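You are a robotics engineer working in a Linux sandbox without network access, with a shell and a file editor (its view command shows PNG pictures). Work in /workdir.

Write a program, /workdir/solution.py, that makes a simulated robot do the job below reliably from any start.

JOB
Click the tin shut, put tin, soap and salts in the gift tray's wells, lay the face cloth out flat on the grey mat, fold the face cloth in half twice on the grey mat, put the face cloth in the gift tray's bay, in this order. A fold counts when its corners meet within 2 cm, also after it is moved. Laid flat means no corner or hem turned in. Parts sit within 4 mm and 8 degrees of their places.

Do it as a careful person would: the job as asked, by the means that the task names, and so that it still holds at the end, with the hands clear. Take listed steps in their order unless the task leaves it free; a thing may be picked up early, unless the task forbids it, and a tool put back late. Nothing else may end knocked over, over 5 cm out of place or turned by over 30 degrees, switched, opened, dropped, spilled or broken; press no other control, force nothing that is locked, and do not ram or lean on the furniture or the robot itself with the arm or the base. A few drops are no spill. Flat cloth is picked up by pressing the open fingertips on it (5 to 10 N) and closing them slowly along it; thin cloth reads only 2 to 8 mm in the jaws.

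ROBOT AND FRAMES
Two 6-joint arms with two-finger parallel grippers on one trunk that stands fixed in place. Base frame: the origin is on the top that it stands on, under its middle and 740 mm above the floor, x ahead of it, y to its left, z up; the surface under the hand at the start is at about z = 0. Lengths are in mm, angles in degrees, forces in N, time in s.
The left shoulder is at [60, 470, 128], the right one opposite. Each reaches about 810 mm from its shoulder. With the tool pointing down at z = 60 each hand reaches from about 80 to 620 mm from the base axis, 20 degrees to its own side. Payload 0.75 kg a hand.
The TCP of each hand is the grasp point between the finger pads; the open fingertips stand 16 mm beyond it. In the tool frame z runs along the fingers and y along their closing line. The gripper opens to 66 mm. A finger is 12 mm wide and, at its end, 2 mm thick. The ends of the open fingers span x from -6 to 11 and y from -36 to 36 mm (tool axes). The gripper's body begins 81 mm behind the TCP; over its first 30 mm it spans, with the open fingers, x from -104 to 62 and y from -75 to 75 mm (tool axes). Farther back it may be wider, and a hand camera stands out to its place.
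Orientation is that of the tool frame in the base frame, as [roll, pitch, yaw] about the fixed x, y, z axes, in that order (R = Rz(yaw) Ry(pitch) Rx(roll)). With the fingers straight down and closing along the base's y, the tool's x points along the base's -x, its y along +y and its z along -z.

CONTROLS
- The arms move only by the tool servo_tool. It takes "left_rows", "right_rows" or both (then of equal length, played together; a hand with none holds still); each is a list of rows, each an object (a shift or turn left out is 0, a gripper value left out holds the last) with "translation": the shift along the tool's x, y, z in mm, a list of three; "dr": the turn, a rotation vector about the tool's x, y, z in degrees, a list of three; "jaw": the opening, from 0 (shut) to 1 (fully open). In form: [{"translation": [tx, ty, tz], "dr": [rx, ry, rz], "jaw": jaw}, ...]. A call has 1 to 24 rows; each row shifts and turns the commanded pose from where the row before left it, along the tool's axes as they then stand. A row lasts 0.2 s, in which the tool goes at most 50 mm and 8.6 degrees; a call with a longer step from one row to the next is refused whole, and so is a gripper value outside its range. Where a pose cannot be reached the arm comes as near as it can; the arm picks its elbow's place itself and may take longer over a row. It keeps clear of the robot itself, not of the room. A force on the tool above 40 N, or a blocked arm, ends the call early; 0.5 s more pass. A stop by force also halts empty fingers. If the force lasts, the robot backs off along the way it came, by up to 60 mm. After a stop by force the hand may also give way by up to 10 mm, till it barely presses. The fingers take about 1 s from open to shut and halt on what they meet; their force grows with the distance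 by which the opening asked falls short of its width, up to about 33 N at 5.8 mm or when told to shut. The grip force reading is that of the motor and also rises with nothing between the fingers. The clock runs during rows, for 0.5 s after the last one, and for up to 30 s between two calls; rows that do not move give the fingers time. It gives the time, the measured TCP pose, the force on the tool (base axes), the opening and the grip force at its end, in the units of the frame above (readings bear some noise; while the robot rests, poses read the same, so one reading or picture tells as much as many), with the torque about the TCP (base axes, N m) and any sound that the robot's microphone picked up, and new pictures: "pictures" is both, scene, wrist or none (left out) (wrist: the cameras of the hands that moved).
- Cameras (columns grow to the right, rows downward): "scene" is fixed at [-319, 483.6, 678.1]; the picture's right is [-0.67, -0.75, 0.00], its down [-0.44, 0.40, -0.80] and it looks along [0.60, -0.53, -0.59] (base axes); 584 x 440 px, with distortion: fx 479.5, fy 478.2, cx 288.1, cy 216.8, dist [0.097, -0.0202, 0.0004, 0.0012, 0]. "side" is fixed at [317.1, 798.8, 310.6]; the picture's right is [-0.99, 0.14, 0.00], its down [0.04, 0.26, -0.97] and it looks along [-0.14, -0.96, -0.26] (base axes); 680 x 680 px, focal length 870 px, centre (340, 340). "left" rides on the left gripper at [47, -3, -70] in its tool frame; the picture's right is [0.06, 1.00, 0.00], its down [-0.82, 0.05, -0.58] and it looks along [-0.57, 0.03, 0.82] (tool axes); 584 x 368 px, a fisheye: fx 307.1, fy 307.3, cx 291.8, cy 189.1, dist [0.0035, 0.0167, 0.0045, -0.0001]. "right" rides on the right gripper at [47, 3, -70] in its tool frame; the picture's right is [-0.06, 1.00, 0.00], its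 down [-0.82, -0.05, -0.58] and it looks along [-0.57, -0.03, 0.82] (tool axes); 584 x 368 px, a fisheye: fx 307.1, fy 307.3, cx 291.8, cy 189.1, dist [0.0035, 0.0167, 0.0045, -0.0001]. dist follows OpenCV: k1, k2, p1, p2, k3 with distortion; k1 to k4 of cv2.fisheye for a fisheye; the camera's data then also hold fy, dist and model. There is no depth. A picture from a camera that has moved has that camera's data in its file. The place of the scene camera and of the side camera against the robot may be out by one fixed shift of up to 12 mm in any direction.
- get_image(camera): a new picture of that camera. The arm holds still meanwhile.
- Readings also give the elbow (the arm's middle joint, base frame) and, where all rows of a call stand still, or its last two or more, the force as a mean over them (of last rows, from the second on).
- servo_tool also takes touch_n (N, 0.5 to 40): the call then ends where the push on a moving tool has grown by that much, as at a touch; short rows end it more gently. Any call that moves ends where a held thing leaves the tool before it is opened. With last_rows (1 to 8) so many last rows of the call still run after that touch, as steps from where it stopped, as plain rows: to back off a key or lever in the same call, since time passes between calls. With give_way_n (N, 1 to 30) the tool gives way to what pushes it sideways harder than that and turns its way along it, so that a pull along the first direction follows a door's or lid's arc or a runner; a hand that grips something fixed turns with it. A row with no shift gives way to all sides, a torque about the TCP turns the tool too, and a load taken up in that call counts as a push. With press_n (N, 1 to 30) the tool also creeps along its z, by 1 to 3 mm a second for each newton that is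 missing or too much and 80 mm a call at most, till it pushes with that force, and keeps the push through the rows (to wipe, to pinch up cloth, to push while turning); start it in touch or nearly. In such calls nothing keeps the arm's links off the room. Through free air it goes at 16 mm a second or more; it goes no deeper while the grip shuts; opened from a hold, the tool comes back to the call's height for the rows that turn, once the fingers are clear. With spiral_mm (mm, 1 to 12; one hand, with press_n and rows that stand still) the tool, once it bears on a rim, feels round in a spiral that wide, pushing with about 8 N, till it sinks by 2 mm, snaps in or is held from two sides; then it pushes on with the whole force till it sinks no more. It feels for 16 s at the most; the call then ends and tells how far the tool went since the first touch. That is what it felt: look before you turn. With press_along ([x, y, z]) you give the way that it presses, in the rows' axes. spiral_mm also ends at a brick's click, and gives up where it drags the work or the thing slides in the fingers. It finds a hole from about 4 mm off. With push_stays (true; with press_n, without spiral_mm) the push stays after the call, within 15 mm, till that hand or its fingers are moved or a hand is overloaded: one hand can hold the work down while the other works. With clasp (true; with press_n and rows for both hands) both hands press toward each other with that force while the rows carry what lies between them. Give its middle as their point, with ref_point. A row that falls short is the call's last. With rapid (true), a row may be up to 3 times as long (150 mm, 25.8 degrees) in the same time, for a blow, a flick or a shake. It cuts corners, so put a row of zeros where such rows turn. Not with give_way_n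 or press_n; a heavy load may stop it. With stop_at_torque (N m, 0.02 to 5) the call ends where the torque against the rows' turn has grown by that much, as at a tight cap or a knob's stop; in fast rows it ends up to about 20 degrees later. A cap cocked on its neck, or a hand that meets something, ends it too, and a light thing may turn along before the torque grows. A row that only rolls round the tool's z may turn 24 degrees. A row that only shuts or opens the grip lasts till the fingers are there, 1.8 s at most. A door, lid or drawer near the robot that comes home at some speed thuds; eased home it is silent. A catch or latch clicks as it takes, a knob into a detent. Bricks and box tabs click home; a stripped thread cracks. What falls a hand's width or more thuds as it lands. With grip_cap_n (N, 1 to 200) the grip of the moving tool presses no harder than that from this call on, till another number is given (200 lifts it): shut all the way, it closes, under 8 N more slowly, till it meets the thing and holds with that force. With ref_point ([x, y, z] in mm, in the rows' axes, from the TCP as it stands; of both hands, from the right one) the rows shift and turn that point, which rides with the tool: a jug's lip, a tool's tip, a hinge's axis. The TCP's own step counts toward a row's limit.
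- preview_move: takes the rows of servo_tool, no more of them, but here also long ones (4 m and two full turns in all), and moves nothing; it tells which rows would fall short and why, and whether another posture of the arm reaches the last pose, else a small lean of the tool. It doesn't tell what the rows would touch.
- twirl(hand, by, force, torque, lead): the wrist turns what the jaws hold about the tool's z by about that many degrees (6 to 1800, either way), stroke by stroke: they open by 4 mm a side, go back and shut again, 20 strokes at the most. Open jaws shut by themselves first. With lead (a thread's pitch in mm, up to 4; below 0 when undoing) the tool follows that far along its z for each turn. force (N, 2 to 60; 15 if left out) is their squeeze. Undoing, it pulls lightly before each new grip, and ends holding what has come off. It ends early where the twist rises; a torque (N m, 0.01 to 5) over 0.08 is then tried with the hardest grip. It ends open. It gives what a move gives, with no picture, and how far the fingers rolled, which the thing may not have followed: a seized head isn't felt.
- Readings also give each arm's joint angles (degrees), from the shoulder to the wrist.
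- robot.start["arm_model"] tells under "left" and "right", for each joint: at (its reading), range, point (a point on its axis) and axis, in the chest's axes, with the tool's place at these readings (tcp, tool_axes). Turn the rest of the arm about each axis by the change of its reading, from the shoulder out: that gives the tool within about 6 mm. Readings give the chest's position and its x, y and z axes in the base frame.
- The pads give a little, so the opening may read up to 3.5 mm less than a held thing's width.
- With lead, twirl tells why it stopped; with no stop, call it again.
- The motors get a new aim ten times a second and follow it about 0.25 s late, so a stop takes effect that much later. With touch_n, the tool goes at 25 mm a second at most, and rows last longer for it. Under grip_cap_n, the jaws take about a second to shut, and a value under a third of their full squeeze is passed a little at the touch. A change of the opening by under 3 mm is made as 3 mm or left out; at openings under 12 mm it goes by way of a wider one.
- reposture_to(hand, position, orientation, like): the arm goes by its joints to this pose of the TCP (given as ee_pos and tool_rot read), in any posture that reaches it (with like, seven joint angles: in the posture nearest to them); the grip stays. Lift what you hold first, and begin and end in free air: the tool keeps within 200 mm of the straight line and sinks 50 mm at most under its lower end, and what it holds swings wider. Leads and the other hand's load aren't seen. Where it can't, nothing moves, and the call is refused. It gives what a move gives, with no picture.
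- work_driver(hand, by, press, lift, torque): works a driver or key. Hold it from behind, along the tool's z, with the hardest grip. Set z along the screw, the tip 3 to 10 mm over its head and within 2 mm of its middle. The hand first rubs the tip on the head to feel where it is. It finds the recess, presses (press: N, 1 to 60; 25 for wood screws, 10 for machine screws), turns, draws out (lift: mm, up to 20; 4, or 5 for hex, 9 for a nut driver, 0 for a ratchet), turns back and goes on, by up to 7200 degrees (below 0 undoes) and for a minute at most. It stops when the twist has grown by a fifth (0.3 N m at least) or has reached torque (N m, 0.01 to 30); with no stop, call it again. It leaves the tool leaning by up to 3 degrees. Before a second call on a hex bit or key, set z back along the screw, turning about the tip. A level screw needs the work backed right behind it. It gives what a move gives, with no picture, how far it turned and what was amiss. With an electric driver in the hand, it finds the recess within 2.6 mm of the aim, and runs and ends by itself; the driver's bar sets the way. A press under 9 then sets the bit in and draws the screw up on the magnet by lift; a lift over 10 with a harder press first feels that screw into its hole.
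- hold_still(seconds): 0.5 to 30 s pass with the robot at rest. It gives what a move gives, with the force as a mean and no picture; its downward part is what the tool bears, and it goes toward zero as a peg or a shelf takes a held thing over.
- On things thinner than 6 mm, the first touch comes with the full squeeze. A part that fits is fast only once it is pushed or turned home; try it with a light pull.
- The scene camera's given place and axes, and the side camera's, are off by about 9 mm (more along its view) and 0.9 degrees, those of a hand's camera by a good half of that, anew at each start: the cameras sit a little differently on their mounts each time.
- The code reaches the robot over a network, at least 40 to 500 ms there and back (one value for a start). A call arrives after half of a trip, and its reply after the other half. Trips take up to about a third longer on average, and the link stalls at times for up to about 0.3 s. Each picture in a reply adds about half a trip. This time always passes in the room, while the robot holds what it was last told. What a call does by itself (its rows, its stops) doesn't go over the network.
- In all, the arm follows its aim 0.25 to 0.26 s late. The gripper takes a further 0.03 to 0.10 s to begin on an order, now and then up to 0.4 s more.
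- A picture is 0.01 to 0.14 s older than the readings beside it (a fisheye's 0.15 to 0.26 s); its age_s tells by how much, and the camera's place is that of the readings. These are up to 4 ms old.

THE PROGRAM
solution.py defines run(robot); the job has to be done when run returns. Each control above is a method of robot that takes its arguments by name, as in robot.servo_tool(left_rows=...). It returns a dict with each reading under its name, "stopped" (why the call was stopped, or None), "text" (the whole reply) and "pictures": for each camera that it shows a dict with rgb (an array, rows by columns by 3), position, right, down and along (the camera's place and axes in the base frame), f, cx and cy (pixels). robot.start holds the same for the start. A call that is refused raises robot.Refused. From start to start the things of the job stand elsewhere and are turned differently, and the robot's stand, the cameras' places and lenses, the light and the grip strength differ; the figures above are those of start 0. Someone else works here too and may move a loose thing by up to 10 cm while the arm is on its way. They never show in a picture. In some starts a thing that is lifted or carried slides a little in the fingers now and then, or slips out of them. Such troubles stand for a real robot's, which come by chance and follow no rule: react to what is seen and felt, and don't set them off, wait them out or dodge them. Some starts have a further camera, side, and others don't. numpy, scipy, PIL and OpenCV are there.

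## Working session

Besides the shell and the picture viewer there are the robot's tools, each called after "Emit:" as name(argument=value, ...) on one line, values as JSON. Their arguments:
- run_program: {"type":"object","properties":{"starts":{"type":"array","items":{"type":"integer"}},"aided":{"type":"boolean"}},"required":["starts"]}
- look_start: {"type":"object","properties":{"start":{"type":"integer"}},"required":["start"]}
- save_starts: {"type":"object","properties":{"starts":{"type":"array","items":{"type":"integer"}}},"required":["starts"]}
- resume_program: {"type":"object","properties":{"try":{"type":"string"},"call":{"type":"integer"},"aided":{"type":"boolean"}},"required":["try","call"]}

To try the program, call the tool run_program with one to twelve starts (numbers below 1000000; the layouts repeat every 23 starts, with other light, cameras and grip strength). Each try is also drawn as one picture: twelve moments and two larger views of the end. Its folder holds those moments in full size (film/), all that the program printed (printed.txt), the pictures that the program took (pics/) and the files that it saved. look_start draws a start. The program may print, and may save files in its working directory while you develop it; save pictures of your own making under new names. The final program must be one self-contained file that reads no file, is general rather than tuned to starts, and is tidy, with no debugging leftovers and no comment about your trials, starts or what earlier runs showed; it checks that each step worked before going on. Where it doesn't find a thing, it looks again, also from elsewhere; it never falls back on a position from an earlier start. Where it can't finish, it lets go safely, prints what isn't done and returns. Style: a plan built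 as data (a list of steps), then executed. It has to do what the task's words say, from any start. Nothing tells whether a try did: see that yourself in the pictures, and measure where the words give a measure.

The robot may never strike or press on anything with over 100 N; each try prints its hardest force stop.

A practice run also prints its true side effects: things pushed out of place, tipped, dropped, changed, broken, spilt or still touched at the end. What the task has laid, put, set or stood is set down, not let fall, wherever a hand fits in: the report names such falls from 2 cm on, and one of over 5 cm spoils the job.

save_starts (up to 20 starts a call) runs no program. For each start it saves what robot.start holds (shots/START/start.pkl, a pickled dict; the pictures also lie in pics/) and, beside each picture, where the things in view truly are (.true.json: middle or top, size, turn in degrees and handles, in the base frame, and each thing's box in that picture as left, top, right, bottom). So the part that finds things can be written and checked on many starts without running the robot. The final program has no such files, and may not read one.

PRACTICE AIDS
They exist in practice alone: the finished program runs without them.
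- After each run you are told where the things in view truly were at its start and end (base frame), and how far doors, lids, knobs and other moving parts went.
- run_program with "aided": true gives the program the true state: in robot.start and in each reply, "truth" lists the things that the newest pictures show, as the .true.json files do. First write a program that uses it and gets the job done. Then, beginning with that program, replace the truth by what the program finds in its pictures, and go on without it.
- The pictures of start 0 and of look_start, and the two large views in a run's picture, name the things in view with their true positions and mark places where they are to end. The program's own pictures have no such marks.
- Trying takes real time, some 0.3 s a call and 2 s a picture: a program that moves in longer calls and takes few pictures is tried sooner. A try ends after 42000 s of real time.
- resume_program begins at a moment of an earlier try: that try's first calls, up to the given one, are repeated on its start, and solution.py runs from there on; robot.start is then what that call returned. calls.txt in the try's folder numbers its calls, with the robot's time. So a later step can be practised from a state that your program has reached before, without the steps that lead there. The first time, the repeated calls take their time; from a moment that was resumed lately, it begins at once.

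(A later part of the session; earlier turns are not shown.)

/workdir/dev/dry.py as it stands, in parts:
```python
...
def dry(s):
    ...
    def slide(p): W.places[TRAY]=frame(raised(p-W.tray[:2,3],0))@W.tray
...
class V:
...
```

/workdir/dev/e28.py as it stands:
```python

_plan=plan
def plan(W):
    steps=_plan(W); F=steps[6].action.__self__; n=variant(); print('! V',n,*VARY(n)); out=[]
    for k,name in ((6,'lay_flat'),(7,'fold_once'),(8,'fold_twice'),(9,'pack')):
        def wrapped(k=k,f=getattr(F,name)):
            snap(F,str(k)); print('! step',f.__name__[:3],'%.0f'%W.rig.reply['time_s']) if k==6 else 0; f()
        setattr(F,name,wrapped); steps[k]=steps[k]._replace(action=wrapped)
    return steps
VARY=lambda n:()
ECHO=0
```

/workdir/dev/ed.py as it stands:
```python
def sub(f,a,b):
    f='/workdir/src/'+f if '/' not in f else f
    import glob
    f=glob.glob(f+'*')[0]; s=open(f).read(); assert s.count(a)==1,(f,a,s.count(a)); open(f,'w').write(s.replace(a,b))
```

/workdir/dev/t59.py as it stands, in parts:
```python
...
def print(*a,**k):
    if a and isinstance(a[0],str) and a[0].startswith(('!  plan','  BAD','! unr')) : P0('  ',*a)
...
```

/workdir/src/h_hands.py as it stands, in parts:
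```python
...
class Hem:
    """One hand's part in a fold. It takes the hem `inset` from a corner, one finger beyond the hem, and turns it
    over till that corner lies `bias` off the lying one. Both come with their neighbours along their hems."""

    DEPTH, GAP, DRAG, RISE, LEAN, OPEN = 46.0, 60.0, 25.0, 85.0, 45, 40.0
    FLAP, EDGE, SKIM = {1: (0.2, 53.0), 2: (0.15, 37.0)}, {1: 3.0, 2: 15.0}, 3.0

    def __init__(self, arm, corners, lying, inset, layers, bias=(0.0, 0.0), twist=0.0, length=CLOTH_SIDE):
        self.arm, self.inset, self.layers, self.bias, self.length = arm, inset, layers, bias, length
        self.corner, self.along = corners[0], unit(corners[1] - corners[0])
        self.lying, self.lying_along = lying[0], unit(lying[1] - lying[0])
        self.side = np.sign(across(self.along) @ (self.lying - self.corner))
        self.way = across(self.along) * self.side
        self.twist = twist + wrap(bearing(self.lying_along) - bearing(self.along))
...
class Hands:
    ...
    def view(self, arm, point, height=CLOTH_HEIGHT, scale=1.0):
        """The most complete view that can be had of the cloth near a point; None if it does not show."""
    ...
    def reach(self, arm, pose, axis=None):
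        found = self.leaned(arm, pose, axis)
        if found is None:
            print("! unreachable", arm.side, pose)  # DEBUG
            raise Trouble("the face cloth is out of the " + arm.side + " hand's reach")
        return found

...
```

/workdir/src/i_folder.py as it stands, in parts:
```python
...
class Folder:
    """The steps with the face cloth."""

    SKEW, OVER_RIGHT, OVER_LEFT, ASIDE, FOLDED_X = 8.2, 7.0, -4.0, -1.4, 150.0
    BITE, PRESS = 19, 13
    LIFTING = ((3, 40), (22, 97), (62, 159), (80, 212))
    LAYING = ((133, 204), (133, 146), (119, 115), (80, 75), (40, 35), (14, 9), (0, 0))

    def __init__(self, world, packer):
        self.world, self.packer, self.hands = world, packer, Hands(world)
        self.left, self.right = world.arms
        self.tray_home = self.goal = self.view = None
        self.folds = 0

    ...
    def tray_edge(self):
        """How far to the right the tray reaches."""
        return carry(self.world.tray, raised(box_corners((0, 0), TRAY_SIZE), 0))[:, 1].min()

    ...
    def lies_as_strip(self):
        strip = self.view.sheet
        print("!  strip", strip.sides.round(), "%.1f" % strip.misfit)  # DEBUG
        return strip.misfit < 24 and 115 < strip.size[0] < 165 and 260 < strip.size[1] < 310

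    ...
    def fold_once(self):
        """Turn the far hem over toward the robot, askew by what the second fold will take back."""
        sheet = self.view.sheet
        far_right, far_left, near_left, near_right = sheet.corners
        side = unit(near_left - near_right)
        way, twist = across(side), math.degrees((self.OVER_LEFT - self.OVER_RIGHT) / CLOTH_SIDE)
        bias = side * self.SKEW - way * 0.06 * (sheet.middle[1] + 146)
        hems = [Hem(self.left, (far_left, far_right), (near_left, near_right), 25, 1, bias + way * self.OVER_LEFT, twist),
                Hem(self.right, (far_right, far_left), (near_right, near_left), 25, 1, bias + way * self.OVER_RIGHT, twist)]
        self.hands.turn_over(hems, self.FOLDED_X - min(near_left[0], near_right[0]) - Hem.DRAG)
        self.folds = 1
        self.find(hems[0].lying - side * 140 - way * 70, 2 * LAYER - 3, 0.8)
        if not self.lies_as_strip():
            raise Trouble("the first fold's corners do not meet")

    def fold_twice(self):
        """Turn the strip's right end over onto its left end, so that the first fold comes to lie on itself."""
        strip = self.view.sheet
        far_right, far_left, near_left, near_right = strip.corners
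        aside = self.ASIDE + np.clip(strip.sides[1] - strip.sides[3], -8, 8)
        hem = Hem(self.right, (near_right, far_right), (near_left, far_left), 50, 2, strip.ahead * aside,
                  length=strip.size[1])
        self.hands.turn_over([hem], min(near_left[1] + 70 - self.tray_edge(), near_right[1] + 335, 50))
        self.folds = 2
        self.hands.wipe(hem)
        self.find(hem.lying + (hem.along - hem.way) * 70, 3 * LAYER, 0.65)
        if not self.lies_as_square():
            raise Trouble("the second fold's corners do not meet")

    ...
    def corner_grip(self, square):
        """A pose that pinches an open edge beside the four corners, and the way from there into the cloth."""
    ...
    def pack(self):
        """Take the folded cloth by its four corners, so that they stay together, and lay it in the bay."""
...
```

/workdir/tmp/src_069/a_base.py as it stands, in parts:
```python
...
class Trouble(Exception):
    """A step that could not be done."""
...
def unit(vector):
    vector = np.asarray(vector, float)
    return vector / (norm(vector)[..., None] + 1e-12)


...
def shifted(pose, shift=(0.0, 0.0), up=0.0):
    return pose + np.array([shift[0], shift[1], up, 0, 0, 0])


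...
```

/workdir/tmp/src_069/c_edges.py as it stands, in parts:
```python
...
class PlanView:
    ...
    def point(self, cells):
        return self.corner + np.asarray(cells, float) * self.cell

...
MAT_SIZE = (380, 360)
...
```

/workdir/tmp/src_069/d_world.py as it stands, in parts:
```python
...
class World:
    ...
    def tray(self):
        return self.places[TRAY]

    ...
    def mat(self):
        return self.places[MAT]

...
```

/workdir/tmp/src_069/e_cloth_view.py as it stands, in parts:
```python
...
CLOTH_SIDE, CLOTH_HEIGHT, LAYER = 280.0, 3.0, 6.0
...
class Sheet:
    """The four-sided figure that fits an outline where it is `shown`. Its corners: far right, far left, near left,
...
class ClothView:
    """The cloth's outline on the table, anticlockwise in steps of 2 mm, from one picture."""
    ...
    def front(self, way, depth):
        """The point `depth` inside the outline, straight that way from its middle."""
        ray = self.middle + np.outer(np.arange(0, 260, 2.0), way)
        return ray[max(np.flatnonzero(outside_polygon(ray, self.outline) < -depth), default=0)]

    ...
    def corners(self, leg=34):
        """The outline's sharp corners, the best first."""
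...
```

View /workdir/tmp/m1.png

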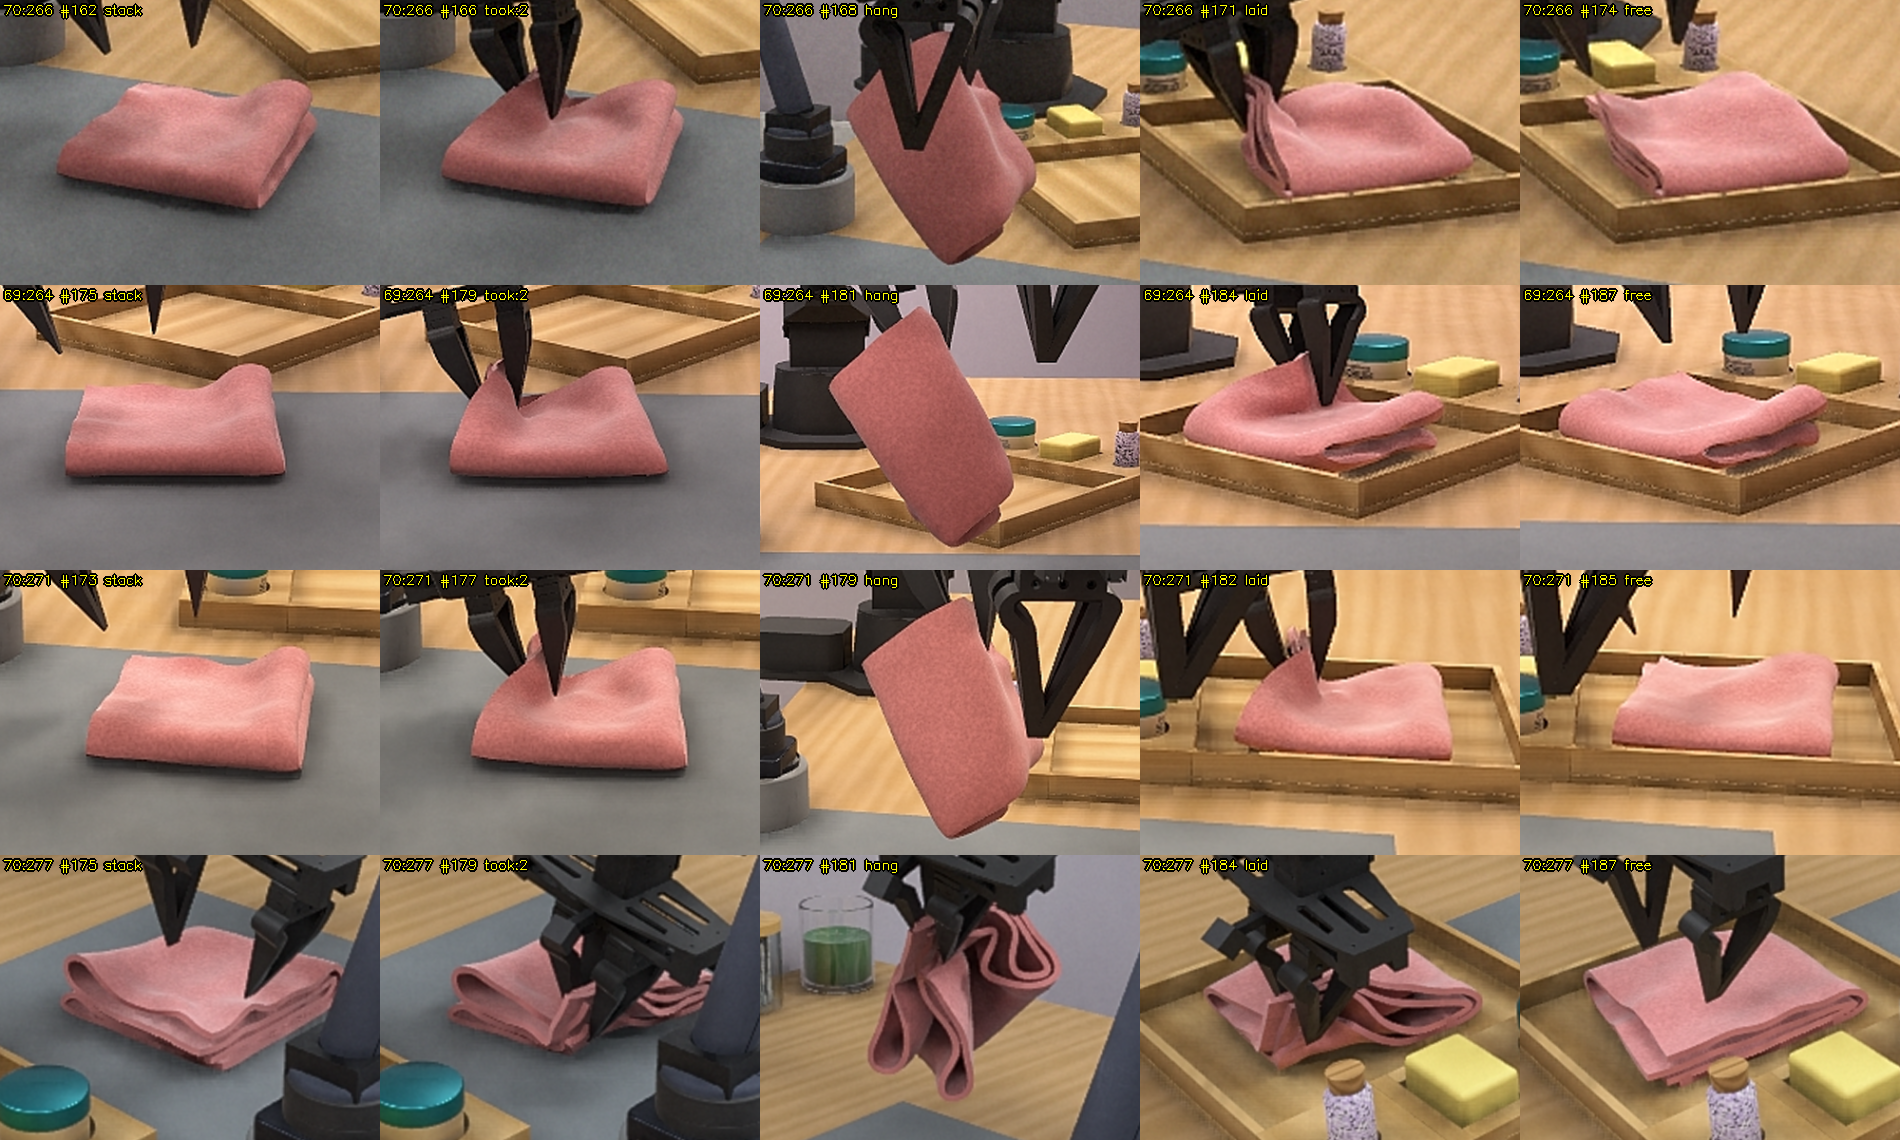

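```bash
cd /workdir && cat dev/dry.py && cat > dev/t93.py <<'E'
import sys; sys.argv=sys.argv[:1]
exec(open('/workdir/dev/dry.py').read())
F=dry(3); H=F.hands; L=F.left
dg=unit(np.array([1.,-1]))
for gy in(-40,-70,-100,-118):
    sq=Sheet(V((140+70,gy+31-70),(140,140)).outline); g,inw=F.corner_grip(sq); print(gy,g.round())
    for runs in ((3,22,62,80),(0,0,0,0),(-5,-15,-30,-40)):
        print('   ',runs,[ (H.reach(L,shifted(g,dg*r,u))[4:]).round().tolist() for r,u in zip(runs,(40,97,159,212))])
E
python3 dev/t93.py
```

```text
# dry run of an experiment's geometry: dry.py files... ; poses are only checked, nothing is simulated
exec(open('/workdir/dev/lib.py').read())
for f in sys.argv[1:]: exec(compile(open(f).read(),f,'exec'))
def dry(s):
    st=pickle.load(open(f'/workdir/shots/{s}/start.pkl','rb')); T={}
    for f in glob.glob(f'/workdir/shots/{s}/pics/*.true.json'):
        for t in json.load(open(f))['things']: T[t['name']]=t
    rig=Rig(FakeRobot(st)); W=World(rig); t=T["gift tray's bay"]
    W.places={TRAY:flat_frame(*t['top'][:2],t['yaw'])@flat_frame(0,41,0),MAT:flat_frame(*T['grey mat']['top'][:2],0)}
    def play(tracks,jaw=None,pictures=None,**o):
        for a,tr in tracks.items():
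            bad=[p.round() for p in tr if p is not None and not(W.can_stand(a,p,5) and W.headroom(p)>2)]
            if bad: print('  BAD',a.side,len(bad),bad[0],a.reaches(bad[0]),round(W.headroom(bad[0])))
            for p in tr:
                if p is not None: a.goal=p
            a.gap=8.; a.grip=20
        return True
    rig.play=play
    for a in W.arms: a.pose=(lambda a=a:a.goal); a.goal=W.rest_pose(a)
    P=Packer(W); F=Folder(W,P)
    def slide(p): W.places[TRAY]=frame(raised(p-W.tray[:2,3],0))@W.tray
    P.slide_tray=slide; F.make_room(); return F
class V:
    def __init__(s,c,size):
        q=box_corners(c,size); s.outline=np.vstack([line_edge(a,b,2)[:,:2] for a,b in zip(q,np.roll(q,-1,0))]); s.whole=True; s.middle=np.array(c); s.area=size[0]*size[1]
-40 [159. -40.   0. -90.  13.   0.]
    (3, 22, 62, 80) [[13.0, 0.0], [13.0, 0.0], [14.0, -6.0], [18.0, -17.0]]
    (0, 0, 0, 0) [[13.0, 0.0], [13.0, 0.0], [13.0, 0.0], [13.0, 0.0]]
    (-5, -15, -30, -40) [[13.0, 0.0], [13.0, 0.0], [13.0, 0.0], [13.0, 0.0]]
-70 [159. -70.   0. -90.  13.   0.]
    (3, 22, 62, 80) [[13.0, 0.0], [13.0, 0.0], [17.0, -15.0], [19.0, -23.0]]
    (0, 0, 0, 0) [[13.0, 0.0], [13.0, 0.0], [14.0, -3.0], [15.0, -9.0]]
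    (-5, -15, -30, -40) [[13.0, 0.0], [13.0, 0.0], [13.0, 0.0], [13.0, 0.0]]
-100 [ 159. -100.    0.  -90.   13.    0.]
    (3, 22, 62, 80) [[13.0, 0.0], [15.0, -9.0], [18.0, -20.0], [21.0, -32.0]]
    (0, 0, 0, 0) [[13.0, 0.0], [14.0, -3.0], [15.0, -9.0], [16.0, -15.0]]
    (-5, -15, -30, -40) [[13.0, 0.0], [13.0, 0.0], [13.0, -3.0], [14.0, -9.0]]
-118 [ 159. -118.    0.  -91.   13.   -8.]
    (3, 22, 62, 80) [[13.0, -8.0], [14.0, -14.0], [17.0, -26.0], [19.0, -34.0]]
    (0, 0, 0, 0) [[13.0, -8.0], [13.0, -8.0], [14.0, -14.0], [15.0, -20.0]]
    (-5, -15, -30, -40) [[13.0, -8.0], [13.0, -8.0], [13.0, -8.0], [14.0, -14.0]]
```

```bash
cd /workdir && cp -r src tmp/src_070 && cat > tmp/ed1.py <<'E'
exec(open('/workdir/dev/ed.py').read())
sub('h_','2: (0.15, 37.0)}','2: (0.15, 39.0)}')
sub('i_','SKEW, OVER_RIGHT, OVER_LEFT, ASIDE, FOLDED_X = 8.2, 7.0, -4.0, -1.4, 150.0','SKEW, OVER_RIGHT, OVER_LEFT, ASIDE = 7.8, 5.5, -2.5, -3.4\n    NEAR_X, LEFT_Y = 150.0, -44.0')
sub('i_','self.FOLDED_X','self.NEAR_X')
sub('i_','LIFTING = ((3, 40), (22, 97), (62, 159), (80, 212))','LIFTING = ((2, 40), (0, 97), (-20, 159), (-45, 212))')
sub('i_','''    def fold_twice(self):
        """Turn the strip's right end over onto its left end, so that the first fold comes to lie on itself."""
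        strip = self.view.sheet
''','''    def line_up(self):
        """Draw the strip to the right, where the hand that folds it has room to lean clear of the mast and the tray."""
        strip = self.view.sheet
        left_y = max(self.LEFT_Y, self.world.mat[1, 3] - MAT_SIZE[1] / 2 + 205)
        shift = np.array([0, left_y - strip.corners[1:3, 1].mean()])
        if shift[1] < -16:
            start = self.view.front(unit(shift), 30)
            self.hands.slide({self.right: (start, start + shift)}, height=2 * LAYER + 3)
            self.find(strip.middle + shift, 2 * LAYER - 3, 0.8)
            print("!  lined", shift.round(), (self.view.middle - strip.middle).round(), tell(self))  # DEBUG
            if not self.lies_as_strip():
                raise Trouble("the first fold has come apart")

    def fold_twice(self):
        """Turn the strip's right end over onto its left end, so that the first fold comes to lie on itself."""
        self.line_up()
        strip = self.view.sheet
''')
E
python3 tmp/ed1.py; cat > dev/t59.py <<'E'
# dry run of folds and pack on all saved layouts
import sys; sys.argv=sys.argv[:1]
exec(open('/workdir/dev/dry.py').read())
V.sheet=property(lambda s:Sheet(s.outline)); V.front=ClothView.front
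tell=lambda *a:''; uv=lambda *a:''
import builtins; P0=builtins.print
def print(*a,**k):
    if a and isinstance(a[0],str) and a[0].startswith(('!  plan','  BAD','! unr','!  lined','!  resuit')) : P0('  ',*a,end=' ')
for s in range(20):
    F=dry(s); H=F.hands; P0('\nlayout',s,F.goal.round(),round(F.tray_edge()),end=' ')
    H.sight_corner=lambda hem,c,l:c
    F.packer.find_tray=lambda:None
    class CV:
        def corner_near(s,c,l): return c
    H.close_view=lambda *a:CV()
    def find(point,h,*a,**k): F.view=V((220,F.goal[1] if F.view.area>70000 else point[1]),(140,280)) if h<10 else V(point,(140,140))
    F.find=find; F.view=V(F.goal,(280,280))
    try: F.fold_once(); F.fold_twice(); F.pack()
    except Trouble as e: P0('   trouble',e)
E
: > tmp/count.txt; dev/build.sh dev/tell.py dev/w.py dev/snap.py src/z_plan.py dev/e28.py; timeout 550 python3 dev/t59.py 2>&1 | tail -22 | cut -c1-250
```

```text
layout 0 [ 215. -169.] -11    !  plan 50 [(16, 45, 4), (0, 45, 8)]     !  plan 26 [(0, 45, 0)]  
layout 1 [ 215. -136.] 21    !  plan 50 [(8, 45, 4), (4, 45, 8)]     !  lined [  0. -48.] [  0. -48.]     !  plan 10 [(0, 45, 0)]  
layout 2 [ 215. -136.] 75    !  plan 50 [(8, 45, 4), (4, 45, 8)]     !  lined [  0. -48.] [  0. -48.]     !  plan 10 [(0, 45, 0)]  
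layout 3 [ 215. -184.] 69    !  plan 50 [(20, 45, 4), (0, 45, 8)]     !  plan 10 [(0, 45, 0)]  
layout 4 [ 215. -184.] 92    !  plan 50 [(20, 45, 4), (0, 45, 8)]     !  plan 10 [(0, 45, 0)]  
layout 5 [215. -86.] 77    !  plan 50 [(4, 45, 4), (8, 45, 8)]     !  lined [  0. -89.] [  0. -89.]     !  plan 10 [(0, 45, 4)]  
layout 6 [ 215. -136.] 26    !  plan 50 [(8, 45, 4), (4, 45, 8)]     !  lined [  0. -48.] [  0. -48.]     !  plan 10 [(0, 45, 0)]  
layout 7 [ 215. -184.] 26    !  plan 50 [(20, 45, 4), (0, 45, 8)]     !  plan 10 [(0, 45, 0)]  
layout 8 [ 215. -150.] 33    !  plan 50 [(12, 45, 4), (0, 45, 8)]     !  lined [  0. -34.] [  0. -34.]     !  plan 10 [(0, 45, 0)]  
layout 9 [ 215. -184.] 33    !  plan 50 [(20, 45, 4), (0, 45, 8)]     !  plan 10 [(0, 45, 0)]  
layout 10 [ 215. -136.] 43    !  plan 50 [(8, 45, 4), (4, 45, 8)]     !  lined [  0. -48.] [  0. -48.]     !  plan 10 [(0, 45, 0)]  
layout 11 [ 215. -184.] -16    !  plan 50 [(20, 45, 4), (0, 45, 8)]     !  plan 11 [(0, 45, 0)]  
layout 12 [ 215. -184.] 67    !  plan 50 [(20, 45, 4), (0, 45, 8)]     !  plan 10 [(0, 45, 0)]  
layout 13 [ 215. -184.] 17    !  plan 50 [(20, 45, 4), (0, 45, 8)]     !  plan 10 [(0, 45, 0)]  
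layout 14 [ 215. -136.] 47    !  plan 50 [(8, 45, 4), (4, 45, 8)]     !  lined [  0. -48.] [  0. -48.]     !  plan 10 [(0, 45, 0)]  
layout 15 [ 215. -136.] 47    !  plan 50 [(8, 45, 4), (4, 45, 8)]     !  lined [  0. -48.] [  0. -48.]     !  plan 10 [(0, 45, 0)]  
layout 16 [ 215. -136.] 82    !  plan 50 [(8, 45, 4), (4, 45, 8)]     !  lined [  0. -48.] [  0. -48.]     !  plan 10 [(0, 45, 0)]  
layout 17 [ 215. -184.] -1    !  plan 50 [(20, 45, 4), (0, 45, 8)]     !  plan 11 [(0, 45, 0)]  
layout 18 [ 215. -150.] 79    !  plan 50 [(12, 45, 4), (0, 45, 8)]     !  lined [  0. -34.] [  0. -34.]     !  plan 10 [(0, 45, 0)]  
layout 19 [ 171. -150.] 75    !  plan 94 [(12, 45, 4), (0, 45, 8)]     !  lined [  0. -34.] [  0. -34.]     !  plan 10 [(0, 45, 0)]  
```

Emit:
run_program(starts=[278,279,284,286,287,290,291,292,295,300,304,305], aided=true)

```text
start 278: the program ran to its end; ended at 497 s after 210 calls; force stops 0; side effects: none; picture: runs/071_start278/film.png
truly, at the start (base frame, mm): scrub tin middle [237.0, 245.0, 23.0], turned 31.0 degrees; soap bar middle [369.0, 215.0, 20.0], turned 23.0 degrees; bath salt tube middle [321.0, 298.0, 37.0], turned 31.0 degrees; tin lid middle [289.0, 163.0, 12.0], turned 31.0 degrees; face cloth middle [350.0, -418.0, 20.0], its own corners [[304.0, -480.0, 3.0], [399.0, -447.0, 3.0], [419.0, -292.0, 3.0], [246.0, -448.0, 4.0]], 35% lying open; grey mat top [185.0, -110.0, 0.0], turned 90.0 degrees; gift tray's bay top [307.0, 225.0, 6.0], turned 31.0 degrees; gift tray middle [286.0, 260.0, 12.0], turned 31.0 degrees
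truly, at the end (base frame, mm): scrub tin middle [174.0, 316.0, 29.0], turned 27.0 degrees; soap bar middle [237.0, 354.0, 28.0], turned 32.0 degrees; bath salt tube middle [297.0, 390.0, 37.0], turned 31.0 degrees; tin lid middle [174.0, 316.0, 44.0], turned 31.0 degrees; face cloth middle [305.0, 208.0, 20.0], its own corners [[225.0, 244.0, 30.0], [214.0, 250.0, 21.0], [219.0, 239.0, 14.0], [223.0, 235.0, 9.0]], 26% lying open; grey mat top [185.0, -110.0, 0.0], turned 90.0 degrees; gift tray's bay top [307.0, 225.0, 6.0], turned 31.0 degrees; gift tray middle [286.0, 260.0, 12.0], turned 31.0 degrees; cotton bud pot middle [675.0, -380.0, 48.0], turned -75.0 degrees; jar candle middle [665.0, -500.0, 45.0], turned -100.0 degrees
wall 1208 s |

start 279: the program ran to its end; ended at 445 s after 191 calls; force stops 0; side effects: none; picture: runs/071_start279/film.png
truly, at the start (base frame, mm): scrub tin middle [267.0, 243.0, 23.0], turned -96.0 degrees; soap bar middle [164.0, 155.0, 20.0], turned -104.0 degrees; bath salt tube middle [259.0, 143.0, 37.0], turned -96.0 degrees; tin lid middle [170.0, 250.0, 12.0], turned -96.0 degrees; face cloth middle [283.0, -552.0, 21.0], its own corners [[271.0, -627.0, 5.0], [336.0, -551.0, 3.0], [284.0, -411.0, 3.0], [194.0, -623.0, 4.0]], 34% lying open; grey mat top [185.0, -210.0, 0.0], turned 90.0 degrees; gift tray's bay top [209.0, 198.0, 6.0], turned -96.0 degrees; gift tray middle [250.0, 194.0, 12.0], turned -96.0 degrees
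truly, at the end (base frame, mm): scrub tin middle [363.0, 250.0, 29.0], turned -100.0 degrees; soap bar middle [354.0, 178.0, 28.0], turned -96.0 degrees; bath salt tube middle [347.0, 108.0, 37.0], turned -96.0 degrees; tin lid middle [363.0, 250.0, 44.0], turned -97.0 degrees; face cloth middle [206.0, 192.0, 19.0], its own corners [[155.0, 265.0, 30.0], [152.0, 275.0, 16.0], [156.0, 273.0, 11.0], [158.0, 260.0, 9.0]], 26% lying open; grey mat top [185.0, -210.0, 0.0], turned 90.0 degrees; gift tray's bay top [209.0, 198.0, 6.0], turned -96.0 degrees; gift tray middle [250.0, 194.0, 12.0], turned -96.0 degrees
wall 1085 s |

start 284: the program ran to its end; ended at 527 s after 210 calls; force stops 0; side effects: none; picture: runs/071_start284/film.png
truly, at the start (base frame, mm): scrub tin middle [213.0, 35.0, 23.0], turned 41.0 degrees; soap bar middle [349.0, 29.0, 20.0], turned 33.0 degrees; bath salt tube middle [287.0, 103.0, 37.0], turned 41.0 degrees; tin lid middle [279.0, -36.0, 12.0], turned 41.0 degrees; face cloth middle [294.0, -450.0, 21.0], its own corners [[263.0, -521.0, 5.0], [346.0, -465.0, 3.0], [330.0, -313.0, 3.0], [199.0, -499.0, 6.0]], 34% lying open; grey mat top [185.0, -160.0, 0.0], turned 90.0 degrees; gift tray's bay top [286.0, 28.0, 6.0], turned 41.0 degrees; cotton bud pot middle [675.0, -430.0, 48.0], turned -75.0 degrees; jar candle middle [665.0, -550.0, 45.0], turned -100.0 degrees
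truly, at the end (base frame, mm): scrub tin middle [146.0, 87.0, 29.0], turned 40.0 degrees; soap bar middle [202.0, 135.0, 28.0], turned 42.0 degrees; bath salt tube middle [254.0, 182.0, 37.0], turned 41.0 degrees; tin lid middle [146.0, 87.0, 44.0], turned 42.0 degrees; face cloth middle [299.0, 15.0, 20.0], its own corners [[215.0, 27.0, 29.0], [206.0, 36.0, 21.0], [210.0, 40.0, 15.0], [213.0, 31.0, 9.0]], 25% lying open; grey mat top [185.0, -160.0, 0.0], turned 90.0 degrees; gift tray's bay top [294.0, 22.0, 6.0], turned 41.0 degrees; gift tray middle [267.0, 52.0, 12.0], turned 41.0 degrees; cotton bud pot middle [675.0, -430.0, 48.0], turned -75.0 degrees
wall 1246 s |

start 286: the program ran to its end; ended at 436 s after 197 calls; force stops 0; side effects: none; picture: runs/071_start286/film.png
truly, at the start (base frame, mm): scrub tin middle [221.0, 225.0, 23.0], turned -8.0 degrees; soap bar middle [304.0, 118.0, 20.0], turned -16.0 degrees; bath salt tube middle [320.0, 213.0, 37.0], turned -8.0 degrees; tin lid middle [209.0, 129.0, 12.0], turned -8.0 degrees; face cloth middle [302.0, -391.0, 21.0], its own corners [[282.0, -464.0, 8.0], [356.0, -397.0, 3.0], [315.0, -250.0, 3.0], [216.0, -455.0, 5.0]], 33% lying open; grey mat top [185.0, -110.0, 0.0], turned 90.0 degrees; gift tray's bay top [263.0, 166.0, 6.0], turned -8.0 degrees; gift tray middle [269.0, 206.0, 12.0], turned -8.0 degrees
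truly, at the end (base frame, mm): scrub tin middle [218.0, 322.0, 29.0], turned -9.0 degrees; soap bar middle [291.0, 309.0, 28.0], turned -8.0 degrees; bath salt tube middle [360.0, 300.0, 37.0], turned -12.0 degrees; tin lid middle [218.0, 322.0, 44.0], turned -8.0 degrees; face cloth middle [262.0, 160.0, 19.0], its own corners [[210.0, 236.0, 33.0], [209.0, 244.0, 15.0], [217.0, 243.0, 9.0], [216.0, 227.0, 9.0]], 26% lying open; grey mat top [185.0, -110.0, 0.0], turned 90.0 degrees; gift tray's bay top [263.0, 166.0, 6.0], turned -8.0 degrees; gift tray middle [269.0, 206.0, 12.0], turned -8.0 degrees; cotton bud pot middle [675.0, -380.0, 48.0], turned -75.0 degrees
wall 1039 s |

start 287: the program ran to its end; ended at 469 s after 190 calls; force stops 0; side effects: none; picture: runs/071_start287/film.png
truly, at the start (base frame, mm): scrub tin middle [231.0, 211.0, 23.0], turned -39.0 degrees; soap bar middle [249.0, 76.0, 20.0], turned -47.0 degrees; bath salt tube middle [311.0, 150.0, 37.0], turned -39.0 degrees; tin lid middle [172.0, 134.0, 12.0], turned -39.0 degrees; face cloth middle [285.0, -480.0, 23.0], its own corners [[284.0, -554.0, 6.0], [335.0, -471.0, 3.0], [251.0, -342.0, 3.0], [225.0, -564.0, 4.0]], 31% lying open; grey mat top [185.0, -210.0, 0.0], turned 90.0 degrees; gift tray's bay top [237.0, 138.0, 6.0], turned -39.0 degrees; gift tray middle [263.0, 170.0, 12.0], turned -39.0 degrees
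truly, at the end (base frame, mm): scrub tin middle [276.0, 295.0, 29.0], turned -41.0 degrees; soap bar middle [335.0, 250.0, 28.0], turned -38.0 degrees; bath salt tube middle [388.0, 206.0, 37.0], turned -39.0 degrees; tin lid middle [276.0, 295.0, 44.0], turned -38.0 degrees; face cloth middle [235.0, 130.0, 21.0], its own corners [[241.0, 219.0, 29.0], [247.0, 227.0, 20.0], [252.0, 220.0, 15.0], [242.0, 216.0, 9.0]], 25% lying open; grey mat top [185.0, -210.0, 0.0], turned 90.0 degrees; gift tray's bay top [237.0, 138.0, 6.0], turned -39.0 degrees; gift tray middle [263.0, 170.0, 12.0], turned -39.0 degrees
wall 1096 s |

start 290: the program ran to its end; ended at 500 s after 225 calls; force stops 0; side effects: none; picture: runs/071_start290/film.png
truly, at the start (base frame, mm): scrub tin middle [348.0, 163.0, 23.0], turned 146.0 degrees; soap bar middle [319.0, 296.0, 20.0], turned 138.0 degrees; bath salt tube middle [264.0, 217.0, 37.0], turned 146.0 degrees; tin lid middle [400.0, 245.0, 12.0], turned 146.0 degrees; face cloth middle [315.0, -392.0, 22.0], its own corners [[303.0, -464.0, 8.0], [368.0, -389.0, 3.0], [295.0, -252.0, 3.0], [242.0, -471.0, 4.0]], 33% lying open; grey mat top [185.0, -110.0, 0.0], turned 90.0 degrees; gift tray's bay top [336.0, 235.0, 6.0], turned 146.0 degrees; gift tray middle [313.0, 201.0, 12.0], turned 146.0 degrees
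truly, at the end (base frame, mm): scrub tin middle [310.0, 74.0, 29.0], turned 146.0 degrees; soap bar middle [248.0, 117.0, 28.0], turned 146.0 degrees; bath salt tube middle [190.0, 154.0, 37.0], turned 149.0 degrees; tin lid middle [310.0, 74.0, 44.0], turned 147.0 degrees; face cloth middle [335.0, 229.0, 20.0], its own corners [[315.0, 315.0, 31.0], [320.0, 325.0, 15.0], [332.0, 321.0, 14.0], [323.0, 316.0, 9.0]], 26% lying open; grey mat top [185.0, -110.0, 0.0], turned 90.0 degrees; gift tray's bay top [336.0, 233.0, 6.0], turned 146.0 degrees; gift tray middle [313.0, 199.0, 12.0], turned 146.0 degrees; cotton bud pot middle [675.0, -380.0, 48.0], turned -75.0 degrees; jar candle middle [665.0, -500.0, 45.0], turned -100.0 degrees
wall 1208 s |

start 291: the program ran to its end; ended at 478 s after 214 calls; force stops 0; side effects: none; picture: runs/071_start291/film.png
truly, at the start (base frame, mm): scrub tin middle [225.0, 52.0, 23.0], turned 45.0 degrees; soap bar middle [361.0, 55.0, 20.0], turned 37.0 degrees; bath salt tube middle [295.0, 124.0, 37.0], turned 45.0 degrees; tin lid middle [295.0, -15.0, 12.0], turned 45.0 degrees; face cloth middle [323.0, -411.0, 21.0], its own corners [[309.0, -487.0, 7.0], [379.0, -418.0, 3.0], [335.0, -269.0, 3.0], [246.0, -479.0, 4.0]], 34% lying open; grey mat top [185.0, -110.0, 0.0], turned 90.0 degrees; gift tray's bay top [298.0, 50.0, 6.0], turned 45.0 degrees; gift tray middle [269.0, 79.0, 12.0], turned 45.0 degrees; cotton bud pot middle [675.0, -380.0, 48.0], turned -75.0 degrees
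truly, at the end (base frame, mm): scrub tin middle [147.0, 116.0, 29.0], turned 41.0 degrees; soap bar middle [205.0, 167.0, 28.0], turned 43.0 degrees; bath salt tube middle [254.0, 215.0, 37.0], turned 49.0 degrees; tin lid middle [147.0, 116.0, 44.0], turned 42.0 degrees; face cloth middle [308.0, 42.0, 18.0], its own corners [[218.0, 46.0, 31.0], [208.0, 50.0, 19.0], [214.0, 56.0, 14.0], [224.0, 51.0, 9.0]], 26% lying open; grey mat top [185.0, -110.0, 0.0], turned 90.0 degrees; gift tray's bay top [299.0, 55.0, 6.0], turned 43.0 degrees; gift tray middle [271.0, 85.0, 12.0], turned 43.0 degrees; cotton bud pot middle [675.0, -380.0, 48.0], turned -75.0 degrees; jar candle middle [665.0, -500.0, 45.0], turned -100.0 degrees
wall 1206 s |

start 292: the program ran to its end; ended at 407 s after 191 calls; force stops 0; side effects: none; picture: runs/071_start292/film.png
truly, at the start (base frame, mm): scrub tin middle [281.0, 268.0, 23.0], turned -102.0 degrees; soap bar middle [169.0, 190.0, 20.0], turned -110.0 degrees; bath salt tube middle [263.0, 169.0, 37.0], turned -102.0 degrees; tin lid middle [185.0, 285.0, 12.0], turned -102.0 degrees; face cloth middle [328.0, -442.0, 23.0], its own corners [[316.0, -513.0, 3.0], [379.0, -440.0, 3.0], [316.0, -302.0, 3.0], [243.0, -512.0, 4.0]], 32% lying open; grey mat top [185.0, -110.0, 0.0], turned 90.0 degrees; gift tray's bay top [219.0, 229.0, 6.0], turned -102.0 degrees; gift tray middle [259.0, 221.0, 12.0], turned -102.0 degrees
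truly, at the end (base frame, mm): scrub tin middle [377.0, 266.0, 29.0], turned -104.0 degrees; soap bar middle [360.0, 193.0, 28.0], turned -102.0 degrees; bath salt tube middle [348.0, 126.0, 37.0], turned -100.0 degrees; tin lid middle [377.0, 266.0, 44.0], turned -102.0 degrees; face cloth middle [224.0, 231.0, 20.0], its own corners [[175.0, 300.0, 31.0], [175.0, 314.0, 17.0], [177.0, 304.0, 11.0], [172.0, 297.0, 9.0]], 26% lying open; grey mat top [185.0, -110.0, 0.0], turned 90.0 degrees; gift tray's bay top [219.0, 229.0, 6.0], turned -102.0 degrees; gift tray middle [259.0, 221.0, 12.0], turned -102.0 degrees
wall 1036 s |

start 295: the program ran to its end; ended at 560 s after 227 calls; force stops 0; side effects: none; picture: runs/071_start295/film.png
truly, at the start (base frame, mm): scrub tin middle [145.0, 180.0, 23.0], turned 111.0 degrees; soap bar middle [197.0, 306.0, 20.0], turned 103.0 degrees; bath salt tube middle [107.0, 272.0, 37.0], turned 111.0 degrees; tin lid middle [235.0, 217.0, 12.0], turned 111.0 degrees; face cloth middle [306.0, -510.0, 22.0], its own corners [[281.0, -579.0, 7.0], [360.0, -519.0, 3.0], [319.0, -368.0, 3.0], [214.0, -569.0, 4.0]], 33% lying open; grey mat top [135.0, -160.0, 0.0], turned 90.0 degrees; gift tray's bay top [176.0, 246.0, 6.0], turned 111.0 degrees; gift tray middle [138.0, 231.0, 12.0], turned 111.0 degrees
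truly, at the end (base frame, mm): scrub tin middle [64.0, 130.0, 29.0], turned 107.0 degrees; soap bar middle [36.0, 199.0, 28.0], turned 112.0 degrees; bath salt tube middle [12.0, 264.0, 37.0], turned 111.0 degrees; tin lid middle [64.0, 130.0, 44.0], turned 111.0 degrees; face cloth middle [178.0, 238.0, 18.0], its own corners [[108.0, 286.0, 33.0], [97.0, 296.0, 23.0], [97.0, 292.0, 17.0], [105.0, 283.0, 9.0]], 26% lying open; grey mat top [135.0, -160.0, 0.0], turned 90.0 degrees; gift tray's bay top [176.0, 246.0, 6.0], turned 111.0 degrees; gift tray middle [138.0, 231.0, 12.0], turned 111.0 degrees; cotton bud pot middle [625.0, -430.0, 48.0], turned -75.0 degrees; jar candle middle [615.0, -550.0, 45.0], turned -100.0 degrees
wall 1394 s |

start 300: the program ran to its end; ended at 491 s after 205 calls; force stops 0; side effects: none; picture: runs/071_start300/film.png
truly, at the start (base frame, mm): scrub tin middle [242.0, 87.0, 23.0], turned 88.0 degrees; soap bar middle [340.0, 181.0, 20.0], turned 80.0 degrees; bath salt tube middle [244.0, 187.0, 37.0], turned 88.0 degrees; tin lid middle [339.0, 85.0, 12.0], turned 88.0 degrees; face cloth middle [306.0, -437.0, 22.0], its own corners [[272.0, -508.0, 3.0], [355.0, -454.0, 3.0], [352.0, -302.0, 3.0], [209.0, -481.0, 4.0]], 33% lying open; grey mat top [185.0, -110.0, 0.0], turned 90.0 degrees; gift tray's bay top [297.0, 135.0, 6.0], turned 88.0 degrees; gift tray middle [256.0, 136.0, 12.0], turned 88.0 degrees; cotton bud pot middle [675.0, -380.0, 48.0], turned -75.0 degrees
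truly, at the end (base frame, mm): scrub tin middle [147.0, 71.0, 29.0], turned 85.0 degrees; soap bar middle [151.0, 145.0, 28.0], turned 88.0 degrees; bath salt tube middle [152.0, 216.0, 37.0], turned 88.0 degrees; tin lid middle [147.0, 71.0, 44.0], turned 87.0 degrees; face cloth middle [296.0, 122.0, 18.0], its own corners [[243.0, 199.0, 28.0], [237.0, 203.0, 16.0], [250.0, 206.0, 12.0], [244.0, 188.0, 9.0]], 27% lying open; grey mat top [185.0, -110.0, 0.0], turned 90.0 degrees; gift tray's bay top [297.0, 134.0, 6.0], turned 88.0 degrees; gift tray middle [256.0, 136.0, 12.0], turned 88.0 degrees; cotton bud pot middle [675.0, -380.0, 48.0], turned -75.0 degrees; jar candle middle [665.0, -500.0, 45.0], turned -100.0 degrees
wall 1134 s |

start 304: the program ran to its end; ended at 487 s after 211 calls; force stops 0; side effects: none; picture: runs/071_start304/film.png
truly, at the start (base frame, mm): scrub tin middle [288.0, 172.0, 23.0], turned 105.0 degrees; soap bar middle [354.0, 290.0, 20.0], turned 97.0 degrees; bath salt tube middle [261.0, 268.0, 37.0], turned 105.0 degrees; tin lid middle [381.0, 198.0, 12.0], turned 105.0 degrees; face cloth middle [271.0, -333.0, 21.0], its own corners [[260.0, -407.0, 5.0], [327.0, -338.0, 3.0], [285.0, -192.0, 3.0], [178.0, -399.0, 5.0]], 35% lying open; grey mat top [185.0, -60.0, 0.0], turned 90.0 degrees; gift tray's bay top [327.0, 233.0, 6.0], turned 105.0 degrees; gift tray middle [287.0, 223.0, 12.0], turned 105.0 degrees; cotton bud pot middle [675.0, -330.0, 48.0], turned -75.0 degrees
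truly, at the end (base frame, mm): scrub tin middle [203.0, 131.0, 29.0], turned 103.0 degrees; soap bar middle [184.0, 204.0, 28.0], turned 105.0 degrees; bath salt tube middle [165.0, 269.0, 37.0], turned 103.0 degrees; tin lid middle [203.0, 131.0, 44.0], turned 104.0 degrees; face cloth middle [328.0, 224.0, 21.0], its own corners [[256.0, 276.0, 30.0], [249.0, 282.0, 14.0], [253.0, 281.0, 9.0], [266.0, 277.0, 9.0]], 25% lying open; grey mat top [185.0, -60.0, 0.0], turned 90.0 degrees; gift tray's bay top [327.0, 233.0, 6.0], turned 105.0 degrees; gift tray middle [287.0, 223.0, 12.0], turned 105.0 degrees; jar candle middle [665.0, -450.0, 45.0], turned -100.0 degrees; cotton bud pot middle [675.0, -330.0, 48.0], turned -75.0 degrees
wall 1175 s |

start 305: the program ran to its end; ended at 595 s after 240 calls; force stops 0; side effects: none; picture: runs/071_start305/film.png
truly, at the start (base frame, mm): scrub tin middle [285.0, 184.0, 23.0], turned -173.0 degrees; soap bar middle [176.0, 264.0, 20.0], turned 179.0 degrees; bath salt tube middle [186.0, 169.0, 37.0], turned -173.0 degrees; tin lid middle [270.0, 280.0, 12.0], turned -173.0 degrees; face cloth middle [277.0, -406.0, 22.0], its own corners [[248.0, -476.0, 6.0], [328.0, -418.0, 3.0], [301.0, -267.0, 3.0], [179.0, -457.0, 4.0]], 33% lying open; grey mat top [185.0, -110.0, 0.0], turned 90.0 degrees; gift tray's bay top [229.0, 230.0, 6.0], turned -173.0 degrees; gift tray middle [234.0, 189.0, 12.0], turned -173.0 degrees
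truly, at the end (base frame, mm): scrub tin middle [315.0, 93.0, 29.0], turned -174.0 degrees; soap bar middle [242.0, 82.0, 28.0], turned -172.0 degrees; bath salt tube middle [172.0, 74.0, 37.0], turned -173.0 degrees; tin lid middle [315.0, 93.0, 44.0], turned -173.0 degrees; face cloth middle [225.0, 230.0, 22.0], its own corners [[287.0, 299.0, 35.0], [296.0, 297.0, 26.0], [293.0, 290.0, 21.0], [280.0, 286.0, 9.0]], 25% lying open; grey mat top [185.0, -110.0, 0.0], turned 90.0 degrees; gift tray's bay top [229.0, 230.0, 6.0], turned -173.0 degrees; gift tray middle [234.0, 189.0, 12.0], turned -173.0 degrees; cotton bud pot middle [675.0, -380.0, 48.0], turned -75.0 degrees; jar candle middle [665.0, -500.0, 45.0], turned -100.0 degrees
wall 1345 s |
```

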